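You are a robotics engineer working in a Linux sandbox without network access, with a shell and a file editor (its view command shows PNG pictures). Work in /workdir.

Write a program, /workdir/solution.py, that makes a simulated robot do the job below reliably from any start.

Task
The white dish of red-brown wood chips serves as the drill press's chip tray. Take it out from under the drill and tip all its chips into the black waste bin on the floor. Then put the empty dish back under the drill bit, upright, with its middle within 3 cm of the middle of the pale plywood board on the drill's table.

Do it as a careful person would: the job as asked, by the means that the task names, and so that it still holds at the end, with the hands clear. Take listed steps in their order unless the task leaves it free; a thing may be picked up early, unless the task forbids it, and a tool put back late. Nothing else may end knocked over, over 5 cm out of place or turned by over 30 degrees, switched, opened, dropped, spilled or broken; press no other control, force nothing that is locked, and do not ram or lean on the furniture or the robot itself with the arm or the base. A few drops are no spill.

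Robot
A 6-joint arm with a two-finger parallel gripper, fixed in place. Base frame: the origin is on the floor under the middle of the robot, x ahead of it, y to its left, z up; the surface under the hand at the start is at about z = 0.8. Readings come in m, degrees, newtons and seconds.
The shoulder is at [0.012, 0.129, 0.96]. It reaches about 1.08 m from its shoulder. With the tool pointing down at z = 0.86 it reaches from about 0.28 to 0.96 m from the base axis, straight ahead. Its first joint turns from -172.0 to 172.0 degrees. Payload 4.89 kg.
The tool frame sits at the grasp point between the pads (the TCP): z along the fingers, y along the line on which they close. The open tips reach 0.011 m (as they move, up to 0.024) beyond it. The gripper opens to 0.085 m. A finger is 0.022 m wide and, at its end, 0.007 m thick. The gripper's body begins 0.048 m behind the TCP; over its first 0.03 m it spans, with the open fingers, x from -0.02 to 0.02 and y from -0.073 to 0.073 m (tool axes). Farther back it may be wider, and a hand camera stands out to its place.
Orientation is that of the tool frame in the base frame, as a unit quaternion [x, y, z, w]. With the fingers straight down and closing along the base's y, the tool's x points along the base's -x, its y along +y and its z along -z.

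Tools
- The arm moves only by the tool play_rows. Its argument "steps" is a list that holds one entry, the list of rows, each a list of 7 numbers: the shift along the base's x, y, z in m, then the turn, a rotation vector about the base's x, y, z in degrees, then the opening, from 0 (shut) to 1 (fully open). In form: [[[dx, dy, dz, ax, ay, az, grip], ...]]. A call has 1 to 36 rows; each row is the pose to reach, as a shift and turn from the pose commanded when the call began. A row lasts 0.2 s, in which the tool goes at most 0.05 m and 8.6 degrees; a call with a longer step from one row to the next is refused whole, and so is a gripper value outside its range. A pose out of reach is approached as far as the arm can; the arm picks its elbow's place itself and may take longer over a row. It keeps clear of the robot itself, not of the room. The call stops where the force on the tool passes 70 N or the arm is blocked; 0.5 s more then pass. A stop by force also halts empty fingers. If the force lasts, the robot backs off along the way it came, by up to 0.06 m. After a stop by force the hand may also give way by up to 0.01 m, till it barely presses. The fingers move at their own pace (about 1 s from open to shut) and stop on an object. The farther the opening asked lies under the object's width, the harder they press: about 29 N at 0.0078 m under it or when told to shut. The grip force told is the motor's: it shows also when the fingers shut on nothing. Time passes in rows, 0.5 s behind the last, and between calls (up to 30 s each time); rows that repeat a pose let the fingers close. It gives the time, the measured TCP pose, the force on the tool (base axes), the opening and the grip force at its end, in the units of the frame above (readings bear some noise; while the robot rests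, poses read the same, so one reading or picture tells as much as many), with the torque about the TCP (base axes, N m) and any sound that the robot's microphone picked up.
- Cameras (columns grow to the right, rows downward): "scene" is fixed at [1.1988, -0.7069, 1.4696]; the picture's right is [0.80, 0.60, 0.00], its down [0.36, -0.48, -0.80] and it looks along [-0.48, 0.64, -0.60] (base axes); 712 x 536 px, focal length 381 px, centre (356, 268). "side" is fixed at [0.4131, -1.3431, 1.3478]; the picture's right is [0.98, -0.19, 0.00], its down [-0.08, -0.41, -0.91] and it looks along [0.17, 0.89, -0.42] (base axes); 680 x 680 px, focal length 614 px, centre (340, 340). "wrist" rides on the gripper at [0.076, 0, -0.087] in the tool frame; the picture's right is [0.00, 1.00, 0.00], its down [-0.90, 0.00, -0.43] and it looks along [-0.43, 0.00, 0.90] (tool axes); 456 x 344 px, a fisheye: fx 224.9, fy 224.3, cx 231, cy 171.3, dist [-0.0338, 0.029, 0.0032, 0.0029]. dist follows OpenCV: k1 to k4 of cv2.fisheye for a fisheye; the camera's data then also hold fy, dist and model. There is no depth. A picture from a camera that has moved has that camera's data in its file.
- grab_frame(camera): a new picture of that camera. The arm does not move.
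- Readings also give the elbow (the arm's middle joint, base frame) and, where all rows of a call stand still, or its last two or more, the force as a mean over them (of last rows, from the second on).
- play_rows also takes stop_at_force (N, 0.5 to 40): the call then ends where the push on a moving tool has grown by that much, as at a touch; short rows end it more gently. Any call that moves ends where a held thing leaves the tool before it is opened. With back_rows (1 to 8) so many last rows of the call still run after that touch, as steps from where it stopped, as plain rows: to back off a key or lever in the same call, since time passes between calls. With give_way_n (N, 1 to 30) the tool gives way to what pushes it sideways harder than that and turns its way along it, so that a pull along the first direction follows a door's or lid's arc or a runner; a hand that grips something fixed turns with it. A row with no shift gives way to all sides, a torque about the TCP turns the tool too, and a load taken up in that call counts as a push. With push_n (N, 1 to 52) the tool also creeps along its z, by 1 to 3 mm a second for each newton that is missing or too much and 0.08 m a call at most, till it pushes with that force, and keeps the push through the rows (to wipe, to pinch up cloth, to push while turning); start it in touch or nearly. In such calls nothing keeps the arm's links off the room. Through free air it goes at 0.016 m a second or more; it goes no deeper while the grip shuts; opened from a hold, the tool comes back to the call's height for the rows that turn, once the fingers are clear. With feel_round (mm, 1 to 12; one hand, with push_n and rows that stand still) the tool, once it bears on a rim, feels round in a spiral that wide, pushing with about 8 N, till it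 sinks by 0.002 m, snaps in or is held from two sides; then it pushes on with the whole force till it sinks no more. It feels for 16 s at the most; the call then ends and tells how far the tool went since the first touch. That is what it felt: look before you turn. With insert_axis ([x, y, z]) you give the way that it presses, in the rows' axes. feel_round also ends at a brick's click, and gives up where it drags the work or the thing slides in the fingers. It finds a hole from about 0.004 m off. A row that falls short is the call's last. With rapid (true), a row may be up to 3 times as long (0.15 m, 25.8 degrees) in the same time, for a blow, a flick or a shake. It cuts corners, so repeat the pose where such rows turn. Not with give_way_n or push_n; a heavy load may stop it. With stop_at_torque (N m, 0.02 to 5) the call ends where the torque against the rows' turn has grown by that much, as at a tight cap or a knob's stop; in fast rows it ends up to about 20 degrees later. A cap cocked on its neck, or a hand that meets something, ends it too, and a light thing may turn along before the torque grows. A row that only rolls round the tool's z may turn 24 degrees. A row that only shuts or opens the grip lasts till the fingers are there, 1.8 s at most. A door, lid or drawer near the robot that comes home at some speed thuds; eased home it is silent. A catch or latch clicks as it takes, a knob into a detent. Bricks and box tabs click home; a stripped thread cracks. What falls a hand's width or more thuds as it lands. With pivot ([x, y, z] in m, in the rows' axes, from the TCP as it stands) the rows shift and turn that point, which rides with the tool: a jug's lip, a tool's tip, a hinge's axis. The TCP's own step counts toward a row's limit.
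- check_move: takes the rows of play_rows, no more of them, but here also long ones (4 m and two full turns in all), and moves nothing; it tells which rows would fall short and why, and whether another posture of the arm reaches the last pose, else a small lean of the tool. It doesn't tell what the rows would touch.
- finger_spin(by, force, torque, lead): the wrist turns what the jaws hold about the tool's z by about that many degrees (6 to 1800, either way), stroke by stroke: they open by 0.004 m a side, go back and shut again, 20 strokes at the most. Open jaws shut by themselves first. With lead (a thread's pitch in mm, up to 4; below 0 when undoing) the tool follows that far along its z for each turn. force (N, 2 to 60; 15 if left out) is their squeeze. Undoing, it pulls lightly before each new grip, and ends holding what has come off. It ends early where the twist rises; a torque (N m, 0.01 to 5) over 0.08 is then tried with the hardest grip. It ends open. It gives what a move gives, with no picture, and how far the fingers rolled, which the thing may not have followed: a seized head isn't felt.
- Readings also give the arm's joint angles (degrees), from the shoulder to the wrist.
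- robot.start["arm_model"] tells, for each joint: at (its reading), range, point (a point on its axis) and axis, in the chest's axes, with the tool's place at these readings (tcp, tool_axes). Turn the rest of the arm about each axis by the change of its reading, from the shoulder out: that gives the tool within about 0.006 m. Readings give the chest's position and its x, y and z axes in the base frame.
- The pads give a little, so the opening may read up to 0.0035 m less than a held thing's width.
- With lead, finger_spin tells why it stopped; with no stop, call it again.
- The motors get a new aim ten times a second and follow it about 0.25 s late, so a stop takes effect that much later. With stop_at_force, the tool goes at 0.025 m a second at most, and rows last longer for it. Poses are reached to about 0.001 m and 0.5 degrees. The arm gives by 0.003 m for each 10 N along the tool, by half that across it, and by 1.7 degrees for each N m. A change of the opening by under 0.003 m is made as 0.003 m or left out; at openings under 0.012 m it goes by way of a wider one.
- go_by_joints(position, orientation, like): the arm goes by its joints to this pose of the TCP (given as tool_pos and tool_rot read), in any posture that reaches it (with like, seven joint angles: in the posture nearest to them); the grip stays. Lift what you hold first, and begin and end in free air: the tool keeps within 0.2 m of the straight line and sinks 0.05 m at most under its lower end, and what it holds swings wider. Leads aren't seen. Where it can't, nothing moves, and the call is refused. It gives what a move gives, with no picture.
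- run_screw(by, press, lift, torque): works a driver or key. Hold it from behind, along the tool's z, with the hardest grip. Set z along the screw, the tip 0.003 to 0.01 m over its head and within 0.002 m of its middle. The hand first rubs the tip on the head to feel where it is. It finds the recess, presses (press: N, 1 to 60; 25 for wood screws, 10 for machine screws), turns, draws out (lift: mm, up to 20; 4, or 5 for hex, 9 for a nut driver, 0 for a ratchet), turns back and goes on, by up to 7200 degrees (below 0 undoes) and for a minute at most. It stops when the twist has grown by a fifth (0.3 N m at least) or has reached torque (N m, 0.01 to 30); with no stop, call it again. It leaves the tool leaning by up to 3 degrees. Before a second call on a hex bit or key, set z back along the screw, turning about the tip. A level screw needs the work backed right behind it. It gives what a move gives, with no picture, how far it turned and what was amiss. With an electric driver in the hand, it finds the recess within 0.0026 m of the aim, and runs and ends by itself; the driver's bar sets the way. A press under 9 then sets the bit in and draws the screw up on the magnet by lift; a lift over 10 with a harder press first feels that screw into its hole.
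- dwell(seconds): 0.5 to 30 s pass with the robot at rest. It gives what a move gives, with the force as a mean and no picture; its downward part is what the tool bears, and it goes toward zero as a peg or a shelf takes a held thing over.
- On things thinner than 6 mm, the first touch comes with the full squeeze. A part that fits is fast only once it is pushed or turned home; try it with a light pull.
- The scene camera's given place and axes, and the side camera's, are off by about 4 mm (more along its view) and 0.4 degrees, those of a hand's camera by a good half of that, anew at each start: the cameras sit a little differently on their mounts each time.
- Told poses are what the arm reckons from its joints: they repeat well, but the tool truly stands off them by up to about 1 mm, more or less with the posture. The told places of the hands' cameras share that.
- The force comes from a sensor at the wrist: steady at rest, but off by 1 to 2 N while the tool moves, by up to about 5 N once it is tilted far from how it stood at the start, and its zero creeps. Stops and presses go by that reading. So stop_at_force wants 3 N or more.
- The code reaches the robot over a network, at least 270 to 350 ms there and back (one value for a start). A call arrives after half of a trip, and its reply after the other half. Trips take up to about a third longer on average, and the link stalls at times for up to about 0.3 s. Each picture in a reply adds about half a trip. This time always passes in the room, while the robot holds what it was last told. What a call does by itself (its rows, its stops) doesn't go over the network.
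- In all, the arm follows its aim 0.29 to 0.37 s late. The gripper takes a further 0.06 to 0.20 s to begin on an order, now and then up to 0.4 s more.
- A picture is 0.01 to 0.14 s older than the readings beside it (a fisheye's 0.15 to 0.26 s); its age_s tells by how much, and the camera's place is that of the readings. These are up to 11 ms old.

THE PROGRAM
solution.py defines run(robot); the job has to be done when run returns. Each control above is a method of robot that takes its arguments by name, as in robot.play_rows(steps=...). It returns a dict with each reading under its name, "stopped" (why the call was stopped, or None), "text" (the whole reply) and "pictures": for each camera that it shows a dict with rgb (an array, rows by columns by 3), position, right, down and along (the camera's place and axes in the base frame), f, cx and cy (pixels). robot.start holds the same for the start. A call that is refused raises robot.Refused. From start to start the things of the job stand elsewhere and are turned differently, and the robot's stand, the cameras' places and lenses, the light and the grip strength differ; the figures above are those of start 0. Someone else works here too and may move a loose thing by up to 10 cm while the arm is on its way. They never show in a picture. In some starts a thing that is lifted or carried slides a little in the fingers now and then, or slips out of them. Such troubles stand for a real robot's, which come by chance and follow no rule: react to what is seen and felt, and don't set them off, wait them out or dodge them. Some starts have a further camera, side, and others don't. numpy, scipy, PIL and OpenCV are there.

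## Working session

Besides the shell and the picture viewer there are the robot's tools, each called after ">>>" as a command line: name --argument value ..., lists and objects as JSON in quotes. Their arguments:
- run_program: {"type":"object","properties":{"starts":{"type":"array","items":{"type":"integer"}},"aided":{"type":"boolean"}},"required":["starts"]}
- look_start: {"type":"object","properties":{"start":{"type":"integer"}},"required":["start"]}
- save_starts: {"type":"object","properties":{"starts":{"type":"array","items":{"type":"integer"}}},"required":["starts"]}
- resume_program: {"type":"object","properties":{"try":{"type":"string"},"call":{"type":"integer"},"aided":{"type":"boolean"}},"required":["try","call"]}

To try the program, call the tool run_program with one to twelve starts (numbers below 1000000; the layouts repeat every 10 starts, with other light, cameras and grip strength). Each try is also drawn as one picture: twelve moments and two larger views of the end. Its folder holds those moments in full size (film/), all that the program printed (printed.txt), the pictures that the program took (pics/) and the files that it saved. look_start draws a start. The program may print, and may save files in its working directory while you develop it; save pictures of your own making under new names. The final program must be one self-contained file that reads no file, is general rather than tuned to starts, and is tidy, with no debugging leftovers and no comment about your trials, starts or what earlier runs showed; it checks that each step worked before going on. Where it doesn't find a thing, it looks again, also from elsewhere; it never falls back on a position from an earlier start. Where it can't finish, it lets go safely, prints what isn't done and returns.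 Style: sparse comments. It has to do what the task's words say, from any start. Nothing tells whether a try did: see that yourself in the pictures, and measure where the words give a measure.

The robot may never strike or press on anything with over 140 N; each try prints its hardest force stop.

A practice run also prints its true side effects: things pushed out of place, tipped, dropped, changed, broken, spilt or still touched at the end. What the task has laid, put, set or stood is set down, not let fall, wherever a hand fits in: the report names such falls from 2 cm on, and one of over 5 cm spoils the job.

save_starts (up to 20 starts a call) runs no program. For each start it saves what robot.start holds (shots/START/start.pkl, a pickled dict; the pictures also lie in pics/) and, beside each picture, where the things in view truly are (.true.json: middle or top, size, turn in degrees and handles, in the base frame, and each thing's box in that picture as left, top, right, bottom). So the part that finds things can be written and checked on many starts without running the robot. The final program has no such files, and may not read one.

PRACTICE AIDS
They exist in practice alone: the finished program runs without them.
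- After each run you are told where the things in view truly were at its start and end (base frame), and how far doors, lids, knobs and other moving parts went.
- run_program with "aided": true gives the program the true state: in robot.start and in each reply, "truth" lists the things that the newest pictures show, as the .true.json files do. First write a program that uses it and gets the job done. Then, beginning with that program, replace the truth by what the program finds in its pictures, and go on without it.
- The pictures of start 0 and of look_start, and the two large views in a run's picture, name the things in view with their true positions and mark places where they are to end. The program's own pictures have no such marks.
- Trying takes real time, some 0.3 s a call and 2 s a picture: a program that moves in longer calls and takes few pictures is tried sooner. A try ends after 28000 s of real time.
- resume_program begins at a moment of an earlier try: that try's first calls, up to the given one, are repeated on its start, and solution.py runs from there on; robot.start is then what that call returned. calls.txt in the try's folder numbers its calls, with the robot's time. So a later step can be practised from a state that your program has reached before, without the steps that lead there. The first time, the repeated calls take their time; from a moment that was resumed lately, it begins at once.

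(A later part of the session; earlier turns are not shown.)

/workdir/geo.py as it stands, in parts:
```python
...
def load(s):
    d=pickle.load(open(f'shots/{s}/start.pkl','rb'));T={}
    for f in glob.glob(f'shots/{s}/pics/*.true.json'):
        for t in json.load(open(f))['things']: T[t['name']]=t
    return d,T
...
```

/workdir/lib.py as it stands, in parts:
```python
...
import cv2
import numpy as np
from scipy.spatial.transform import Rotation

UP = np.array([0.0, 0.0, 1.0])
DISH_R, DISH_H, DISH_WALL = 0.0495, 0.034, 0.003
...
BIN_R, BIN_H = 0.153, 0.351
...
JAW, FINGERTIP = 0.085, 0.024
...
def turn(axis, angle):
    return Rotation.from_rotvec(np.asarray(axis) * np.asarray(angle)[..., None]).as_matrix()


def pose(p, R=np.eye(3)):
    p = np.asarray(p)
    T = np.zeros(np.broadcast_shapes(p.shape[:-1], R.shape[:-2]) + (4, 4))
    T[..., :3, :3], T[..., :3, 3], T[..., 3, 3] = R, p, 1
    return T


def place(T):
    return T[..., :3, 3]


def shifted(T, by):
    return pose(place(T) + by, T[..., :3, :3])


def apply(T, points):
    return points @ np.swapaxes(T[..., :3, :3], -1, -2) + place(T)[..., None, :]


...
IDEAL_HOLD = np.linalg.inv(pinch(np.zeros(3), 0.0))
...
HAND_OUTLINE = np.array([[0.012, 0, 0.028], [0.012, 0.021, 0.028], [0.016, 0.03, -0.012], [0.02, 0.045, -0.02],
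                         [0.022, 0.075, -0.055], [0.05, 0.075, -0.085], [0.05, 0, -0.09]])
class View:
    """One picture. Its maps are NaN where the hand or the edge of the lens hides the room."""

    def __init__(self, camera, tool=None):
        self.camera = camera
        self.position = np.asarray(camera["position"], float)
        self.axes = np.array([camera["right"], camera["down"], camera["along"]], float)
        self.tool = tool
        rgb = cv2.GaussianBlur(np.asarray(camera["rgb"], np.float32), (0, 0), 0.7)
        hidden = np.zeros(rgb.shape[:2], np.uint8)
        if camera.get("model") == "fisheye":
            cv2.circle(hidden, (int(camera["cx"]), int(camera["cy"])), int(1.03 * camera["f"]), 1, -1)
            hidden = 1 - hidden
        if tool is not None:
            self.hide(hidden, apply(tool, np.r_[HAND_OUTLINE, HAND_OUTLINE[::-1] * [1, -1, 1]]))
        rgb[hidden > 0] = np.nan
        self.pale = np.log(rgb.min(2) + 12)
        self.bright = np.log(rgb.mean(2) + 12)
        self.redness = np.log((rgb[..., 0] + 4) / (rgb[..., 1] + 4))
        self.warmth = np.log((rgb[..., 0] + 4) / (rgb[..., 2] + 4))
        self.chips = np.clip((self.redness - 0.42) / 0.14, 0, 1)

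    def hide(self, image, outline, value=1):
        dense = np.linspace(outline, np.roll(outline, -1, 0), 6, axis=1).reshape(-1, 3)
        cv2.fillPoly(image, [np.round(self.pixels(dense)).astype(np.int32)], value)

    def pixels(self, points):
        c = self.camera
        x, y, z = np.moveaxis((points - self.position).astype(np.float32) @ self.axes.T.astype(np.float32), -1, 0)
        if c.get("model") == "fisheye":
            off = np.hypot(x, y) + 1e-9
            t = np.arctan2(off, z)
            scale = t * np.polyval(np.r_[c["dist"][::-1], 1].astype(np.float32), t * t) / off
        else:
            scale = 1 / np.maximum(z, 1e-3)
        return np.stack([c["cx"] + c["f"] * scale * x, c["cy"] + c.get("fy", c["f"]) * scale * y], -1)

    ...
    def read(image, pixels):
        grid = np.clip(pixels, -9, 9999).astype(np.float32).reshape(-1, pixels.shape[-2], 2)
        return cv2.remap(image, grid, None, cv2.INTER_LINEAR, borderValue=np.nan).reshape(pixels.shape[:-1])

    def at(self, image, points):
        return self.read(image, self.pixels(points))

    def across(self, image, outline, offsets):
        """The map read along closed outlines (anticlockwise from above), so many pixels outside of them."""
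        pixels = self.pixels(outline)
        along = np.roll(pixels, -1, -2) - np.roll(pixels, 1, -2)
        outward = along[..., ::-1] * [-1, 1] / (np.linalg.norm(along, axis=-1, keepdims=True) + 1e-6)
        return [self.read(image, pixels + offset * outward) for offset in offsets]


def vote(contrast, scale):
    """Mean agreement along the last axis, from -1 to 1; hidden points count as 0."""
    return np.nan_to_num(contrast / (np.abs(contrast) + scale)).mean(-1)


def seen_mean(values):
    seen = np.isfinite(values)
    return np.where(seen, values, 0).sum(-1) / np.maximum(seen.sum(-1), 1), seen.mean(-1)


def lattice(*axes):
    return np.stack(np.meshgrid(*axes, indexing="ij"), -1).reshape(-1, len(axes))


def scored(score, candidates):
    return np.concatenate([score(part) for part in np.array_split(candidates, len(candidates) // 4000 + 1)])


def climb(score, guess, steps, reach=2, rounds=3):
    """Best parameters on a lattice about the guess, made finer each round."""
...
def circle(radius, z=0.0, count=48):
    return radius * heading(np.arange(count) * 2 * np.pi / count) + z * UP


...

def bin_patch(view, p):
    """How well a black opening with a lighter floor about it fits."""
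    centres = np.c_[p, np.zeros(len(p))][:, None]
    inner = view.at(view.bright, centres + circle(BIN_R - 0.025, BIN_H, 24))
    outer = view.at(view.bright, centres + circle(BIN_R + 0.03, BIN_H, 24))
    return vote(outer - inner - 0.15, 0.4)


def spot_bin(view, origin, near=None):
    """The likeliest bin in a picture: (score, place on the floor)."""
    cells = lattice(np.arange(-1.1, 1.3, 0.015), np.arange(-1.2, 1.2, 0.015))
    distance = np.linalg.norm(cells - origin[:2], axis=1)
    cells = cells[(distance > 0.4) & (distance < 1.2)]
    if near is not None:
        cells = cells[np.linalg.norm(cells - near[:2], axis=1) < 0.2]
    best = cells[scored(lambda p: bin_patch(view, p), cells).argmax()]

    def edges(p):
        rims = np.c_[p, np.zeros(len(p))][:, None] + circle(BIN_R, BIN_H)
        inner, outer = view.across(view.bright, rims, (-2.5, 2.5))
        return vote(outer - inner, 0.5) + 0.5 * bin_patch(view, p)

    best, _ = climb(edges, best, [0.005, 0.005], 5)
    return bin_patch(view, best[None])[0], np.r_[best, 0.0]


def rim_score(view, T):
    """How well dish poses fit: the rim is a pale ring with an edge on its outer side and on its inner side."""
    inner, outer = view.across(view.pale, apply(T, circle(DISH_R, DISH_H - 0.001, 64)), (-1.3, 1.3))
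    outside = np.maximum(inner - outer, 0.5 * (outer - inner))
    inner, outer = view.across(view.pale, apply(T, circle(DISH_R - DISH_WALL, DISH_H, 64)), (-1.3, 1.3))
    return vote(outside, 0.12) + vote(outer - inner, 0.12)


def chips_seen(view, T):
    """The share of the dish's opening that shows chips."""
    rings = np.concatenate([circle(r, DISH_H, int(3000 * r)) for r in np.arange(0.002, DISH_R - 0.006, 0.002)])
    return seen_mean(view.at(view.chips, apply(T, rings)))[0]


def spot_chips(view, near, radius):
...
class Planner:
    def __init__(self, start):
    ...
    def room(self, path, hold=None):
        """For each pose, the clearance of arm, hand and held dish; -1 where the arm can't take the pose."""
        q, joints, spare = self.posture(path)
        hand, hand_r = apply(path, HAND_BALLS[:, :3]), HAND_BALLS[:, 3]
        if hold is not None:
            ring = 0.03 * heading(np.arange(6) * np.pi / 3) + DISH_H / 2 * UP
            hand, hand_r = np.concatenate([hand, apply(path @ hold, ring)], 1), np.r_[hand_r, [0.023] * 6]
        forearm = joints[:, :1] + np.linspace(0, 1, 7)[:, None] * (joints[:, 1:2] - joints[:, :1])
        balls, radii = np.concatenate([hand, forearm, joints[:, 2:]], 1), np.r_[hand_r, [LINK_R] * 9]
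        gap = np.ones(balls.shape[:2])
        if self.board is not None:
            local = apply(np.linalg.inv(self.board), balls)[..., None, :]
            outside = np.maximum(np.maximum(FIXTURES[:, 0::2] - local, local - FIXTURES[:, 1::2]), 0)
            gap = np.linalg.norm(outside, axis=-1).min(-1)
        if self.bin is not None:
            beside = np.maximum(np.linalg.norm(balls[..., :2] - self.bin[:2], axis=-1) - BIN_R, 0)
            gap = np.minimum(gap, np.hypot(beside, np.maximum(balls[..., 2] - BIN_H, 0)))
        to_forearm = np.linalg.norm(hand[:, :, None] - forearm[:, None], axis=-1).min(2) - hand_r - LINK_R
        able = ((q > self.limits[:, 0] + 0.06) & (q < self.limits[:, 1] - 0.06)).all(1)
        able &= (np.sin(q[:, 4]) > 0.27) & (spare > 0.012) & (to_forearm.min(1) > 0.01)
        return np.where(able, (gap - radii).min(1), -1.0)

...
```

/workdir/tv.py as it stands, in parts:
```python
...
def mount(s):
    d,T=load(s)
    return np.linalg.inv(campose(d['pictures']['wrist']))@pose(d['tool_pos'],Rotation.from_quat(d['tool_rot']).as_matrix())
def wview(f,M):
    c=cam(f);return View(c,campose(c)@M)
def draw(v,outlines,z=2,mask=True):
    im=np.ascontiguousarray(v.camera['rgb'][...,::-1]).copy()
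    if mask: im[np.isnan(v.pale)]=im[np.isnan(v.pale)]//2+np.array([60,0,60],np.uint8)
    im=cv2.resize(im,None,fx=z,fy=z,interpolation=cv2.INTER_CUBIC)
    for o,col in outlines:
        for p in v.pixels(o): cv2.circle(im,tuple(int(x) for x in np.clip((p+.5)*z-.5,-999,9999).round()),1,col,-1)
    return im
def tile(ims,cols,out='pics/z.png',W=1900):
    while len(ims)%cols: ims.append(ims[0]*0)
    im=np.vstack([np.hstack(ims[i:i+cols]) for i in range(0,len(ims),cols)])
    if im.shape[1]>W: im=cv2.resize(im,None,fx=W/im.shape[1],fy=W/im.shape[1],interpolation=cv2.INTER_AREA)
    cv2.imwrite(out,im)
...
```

```bash
cd /workdir && python3 - <<'EOF'
import re
s=open('src/b_vision.py').read()
head=s[:s.index('def bin_patch')]
tail='''def bin_patch(view, p):
    """How well a black opening with a lighter floor about it fits."""
    centres = np.c_[p, np.zeros(len(p))][:, None]
    inner = view.at(view.bright, centres + circle(BIN_R - 0.025, BIN_H, 24))
    outer = view.at(view.bright, centres + circle(BIN_R + 0.03, BIN_H, 24))
    return vote(outer - inner - 0.15, 0.4)


def bin_edges(view, p):
    rims = np.c_[p, np.zeros(len(p))][:, None] + circle(BIN_R, BIN_H)
    inner, outer = view.across(view.bright, rims, (-2.5, 2.5))
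    return vote(outer - inner, 0.5) + 0.5 * bin_patch(view, p)


def spot_bin(views, near, radius):
    """The likeliest bin within radius of near: (score in the best of the views, place on the floor)."""
    cells = near[:2] + lattice(np.arange(-radius, radius, 0.015), np.arange(-radius, radius, 0.015))
    best = cells[scored(lambda p: sum(bin_patch(view, p) for view in views), cells).argmax()]
    best, _ = climb(lambda p: sum(bin_edges(view, p) for view in views), best, [0.005, 0.005], 5)
    return max(bin_patch(view, best[None])[0] for view in views), np.r_[best, 0.0]


def rim_score(view, T, gap):
    """How well dish poses fit: the rim is a ring free of chips, with an edge on either side of it."""
    outer_edge = apply(T, circle(DISH_R, DISH_H - 0.001, 64))
    inner_edge = apply(T, circle(DISH_R - DISH_WALL, DISH_H, 64))
    near = ((outer_edge - outer_edge.mean(-2, keepdims=True)) * (view.position - outer_edge)).sum(-1) > 0
    rim, beyond = view.across(view.layers, outer_edge, (-gap, gap))
    within, lip = view.across(view.layers, inner_edge, (-gap, gap))
    step = uniform_filter1d(np.nan_to_num(rim - beyond), 3, axis=-2, mode="wrap")
    outline = np.maximum(step[..., 0], -0.6 * step[..., 0]) + np.maximum(-step[..., 1], 0)
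    stray = np.maximum(rim[..., 2], beyond[..., 2])
    stray = np.nan_to_num(np.where(near, stray, np.maximum(stray, within[..., 2])))
    inside = (lip - within)[..., 0] * np.where(near, 1, 1 - stray)
    return vote(outline * (1 - stray), 0.15) + vote(inside, 0.15) - stray.mean(-1)


def fit_rim(view, poses, candidates, steps, cost=lambda p: 0):
    """The best of the candidate parameters of poses, refined: (score, parameters)."""
    scores = scored(lambda p: rim_score(view, poses(p), 2.0) - cost(p), candidates)
    fits = [climb(lambda p: rim_score(view, poses(p), 1.3) - cost(p), candidates[i], steps)
            for i in np.argsort(-scores)[:6]]
    best, score = max(fits, key=lambda fit: fit[1])
    return score, best


def chips_seen(view, T):
    """The share of the dish's opening that shows chips."""
    rings = np.concatenate([circle(r, DISH_H, int(3000 * r)) for r in np.arange(0.002, DISH_R - 0.006, 0.002)])
    return seen_mean(view.at(view.chips, apply(T, rings)))[0]


def spot_chips(view, near, radius):
    """The foot of the likeliest dish with chips about near: (score, place)."""
    cells = near + lattice(np.arange(-radius, radius, 0.005), np.arange(-radius, radius, 0.005), [0.0])
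    disc, ring = np.r_[circle(0.01, 0.02, 6), circle(0.024, 0.02, 14)], circle(DISH_R - 0.002, DISH_H, 24)

    def score(p):
        chips, seen = seen_mean(view.at(view.chips, p[:, None] + disc))
        white, _ = seen_mean(np.clip(1.3 - 2 * view.at(view.warmth, p[:, None] + ring), 0, 1))
        return chips * white * np.minimum(2 * seen, 1)

    scores = scored(score, cells)
    return scores.max(), cells[scores.argmax()]


def fit_standing(view, near, radius):
    """The dish standing upright within radius of near, at that height: (score, place)."""
    span = np.arange(-radius, radius, 0.002)
    return fit_rim(view, pose, near + lattice(span, span, [0.0]), [0.001, 0.001, 0])


def fit_gripped(view):
    """A fresh hold as this camera sees it, the error of its mount included: (score, hold)."""
    span = np.arange(-0.009, 0.01, 0.0015)
    score, offset = fit_rim(view, lambda p: view.tool @ shifted(IDEAL_HOLD, p), lattice(span, span, span), [0.0008] * 3)
    return score, shifted(IDEAL_HOLD, offset)


def slid_hold(hold, p):
    """The hold after a slide along the fingers and turns about the tool's x and y at the pads."""
    pads = np.array([0, 0, FINGERTIP - 0.012])
    R = turn([1, 0, 0], p[..., 1]) @ turn([0, 1, 0], p[..., 2])
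    return pose(pads - R @ pads + p[..., :1] * UP, R) @ hold


def fit_slip(view, hold, last):
    """How the dish has moved in the fingers since it lay at hold: (score, [slide, droop, roll])."""
    candidates = lattice(np.arange(-0.004, 0.027, 0.002), np.radians(np.arange(-16, 7, 2)),
                         np.radians(np.arange(-24, 25, 3)))
    return fit_rim(view, lambda p: view.tool @ slid_hold(hold, p), np.r_[[last], candidates], [0.001, 0.015, 0.02],
                   lambda p: np.abs(p - last) @ [2.0, 0.3, 0.2])


def is_bare(view, spot):
    """Whether the bench shows nothing but wood about the spot."""
    warmth = view.at(view.warmth, spot + np.concatenate([circle(r, count=24) for r in (0.02, 0.04, 0.06, 0.075)]))
    warmth = warmth[np.isfinite(warmth)]
    return len(warmth) > 60 and np.median(warmth) > 0.2 and np.ptp(warmth) < 0.5
'''
head=head.replace('''def __init__(self, camera, tool=None):''','''def __init__(self, camera, tool=None, hold=None):''')
head=head.replace('''        rgb[hidden > 0] = np.nan
''','''        if hold is not None:
            dish = self.pixels(apply(tool @ hold, np.r_[circle(DISH_R + 0.004, DISH_H), circle(DISH_R - 0.01)]))
            cv2.fillConvexPoly(hidden, cv2.convexHull(dish.astype(np.int32)), 1)
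        rgb[hidden > 0] = np.nan
''')
head=head.replace('''            self.hide(hidden, apply(tool, np.r_[HAND_OUTLINE, HAND_OUTLINE[::-1] * [1, -1, 1]]))
''','''            corners = np.r_[HAND_OUTLINE, HAND_OUTLINE[::-1] * [1, -1, 1]]
            outline = np.linspace(corners, np.roll(corners, -1, 0), 6, axis=1).reshape(-1, 3)
            cv2.fillPoly(hidden, [self.pixels(apply(tool, outline)).astype(np.int32)], 1)
''')
head=head[:head.index('    def hide(')]+head[head.index('    def pixels('):]
head=head.replace('''        self.redness = np.log((rgb[..., 0] + 4) / (rgb[..., 1] + 4))
''','').replace('''        self.chips = np.clip((self.redness - 0.42) / 0.14, 0, 1)
''','''        self.chips = np.clip((np.log((rgb[..., 0] + 4) / (rgb[..., 1] + 4)) - 0.42) / 0.14, 0, 1)
        self.layers = np.dstack([self.pale, self.warmth, self.chips])
''')
head=head.replace('''        return cv2.remap(image, grid, None, cv2.INTER_LINEAR, borderValue=np.nan).reshape(pixels.shape[:-1])''','''        values = cv2.remap(image, grid, None, cv2.INTER_LINEAR, borderValue=[np.nan] * 4)
        return values.reshape(pixels.shape[:-1] + image.shape[2:])''')
head=head.replace("Its maps are NaN where the hand or the edge of the lens hides the room.","Its maps are NaN where the lens's edge, the hand or the dish at hold hides the room.")
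open('src/b_vision.py','w').write(head+tail)
a=open('src/a_base.py').read()
a=a.replace("import numpy as np\n","import numpy as np\nfrom scipy.ndimage import uniform_filter1d\n")
open('src/a_base.py','w').write(a)
EOF
cat src/*.py > lib.py && cat > t4.py <<'EOF'
from tv import *
import time
ims=[]
print(load(0)[0]['arm_model']['range'])
for s,run,ks in [(5,'004_start5',[10,13,21,28,34,39,45,51]),(4,'004_start4',[10,20,27,38,44,50,60,63])]:
    M=mount(s);H0=None;p=np.zeros(3)
    for k in ks:
        v=wview(f'runs/{run}/pics/{k:03d}_wrist.png',M);t=time.time()
        if H0 is None:
            sc,H0=fit_gripped(v);print('gripped',sc,place(H0)-place(IDEAL_HOLD))
        sc,p=fit_slip(v,H0,p);H=slid_hold(H0,p)
        print(s,k,'%.2f'%sc,'%.1f'%(p[0]*1000),np.degrees(p[1:]).round(1),((H@[0,0,DISH_H/2,1])[:3]*1000).round(1),'chips %.3f'%chips_seen(v,v.tool@H),'%.2fs'%(time.time()-t))
        ims.append(draw(v,[(apply(v.tool@H,circle(DISH_R,DISH_H)),(255,0,0))],3,False)[250:900,200:950])
tile(ims,4)
EOF
python3 t4.py
```

```text
[[-170.0, 170.0], [-95.0, 112.0], [0.0, 0.0], [2.0, 164.0], [-66.0, 273.0], [-170.0, 170.0], [-175.0, 175.0]]
gripped 0.45223153 [ 0.0019 -0.0017  0.006 ]
5 10 0.45 0.0 [0. 0.] [  1.9 -38.   37.7] chips 0.488 0.29s
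5 13 0.46 0.0 [ 0.  -0.1] [  1.8 -38.   37.7] chips 0.489 0.15s
5 21 0.35 2.0 [0.6 0. ] [  1.9 -38.3  39.3] chips 0.496 0.15s
5 28 0.39 1.0 [ 0.  -1.4] [  1.3 -38.   38.7] chips 0.492 0.15s
5 34 0.49 13.0 [-0.3 -1.3] [  1.3 -37.9  50.9] chips 0.490 0.15s
5 39 0.55 14.0 [1.7 0. ] [  1.9 -38.8  50.5] chips 0.000 0.16s
5 45 0.39 16.2 [ 0.9 -0.1] [  1.8 -38.4  53.4] chips 0.000 0.16s
5 51 0.30 16.5 [-4.3  0. ] [  1.9 -36.   57. ] chips 0.000 0.16s
gripped 0.51477844 [0.0026 0.0016 0.0005]
4 10 0.51 0.0 [ 0.  -0.2] [  2.5 -34.7  32.2] chips 0.465 0.24s
4 20 0.49 1.5 [-0.9  1. ] [  3.  -34.4  34.2] chips 0.474 0.11s
4 27 0.38 1.0 [-1.6  0.7] [  2.8 -34.2  34.1] chips 0.463 0.16s
4 38 0.59 0.0 [0.4 0.6] [  2.8 -34.9  31.9] chips 0.000 0.16s
4 44 0.38 0.5 [-1.8  1.3] [  3.1 -34.1  33.7] chips 0.000 0.16s
4 50 0.29 -0.5 [-2.2  1.4] [  3.1 -33.9  32.9] chips 0.000 0.16s
4 60 0.44 0.8 [-1.8  1.4] [  3.1 -34.1  33.9] chips 0.000 0.16s
4 63 0.46 0.8 [-1.6  1.1] [  3.  -34.2  33.8] chips 0.000 0.16s
```

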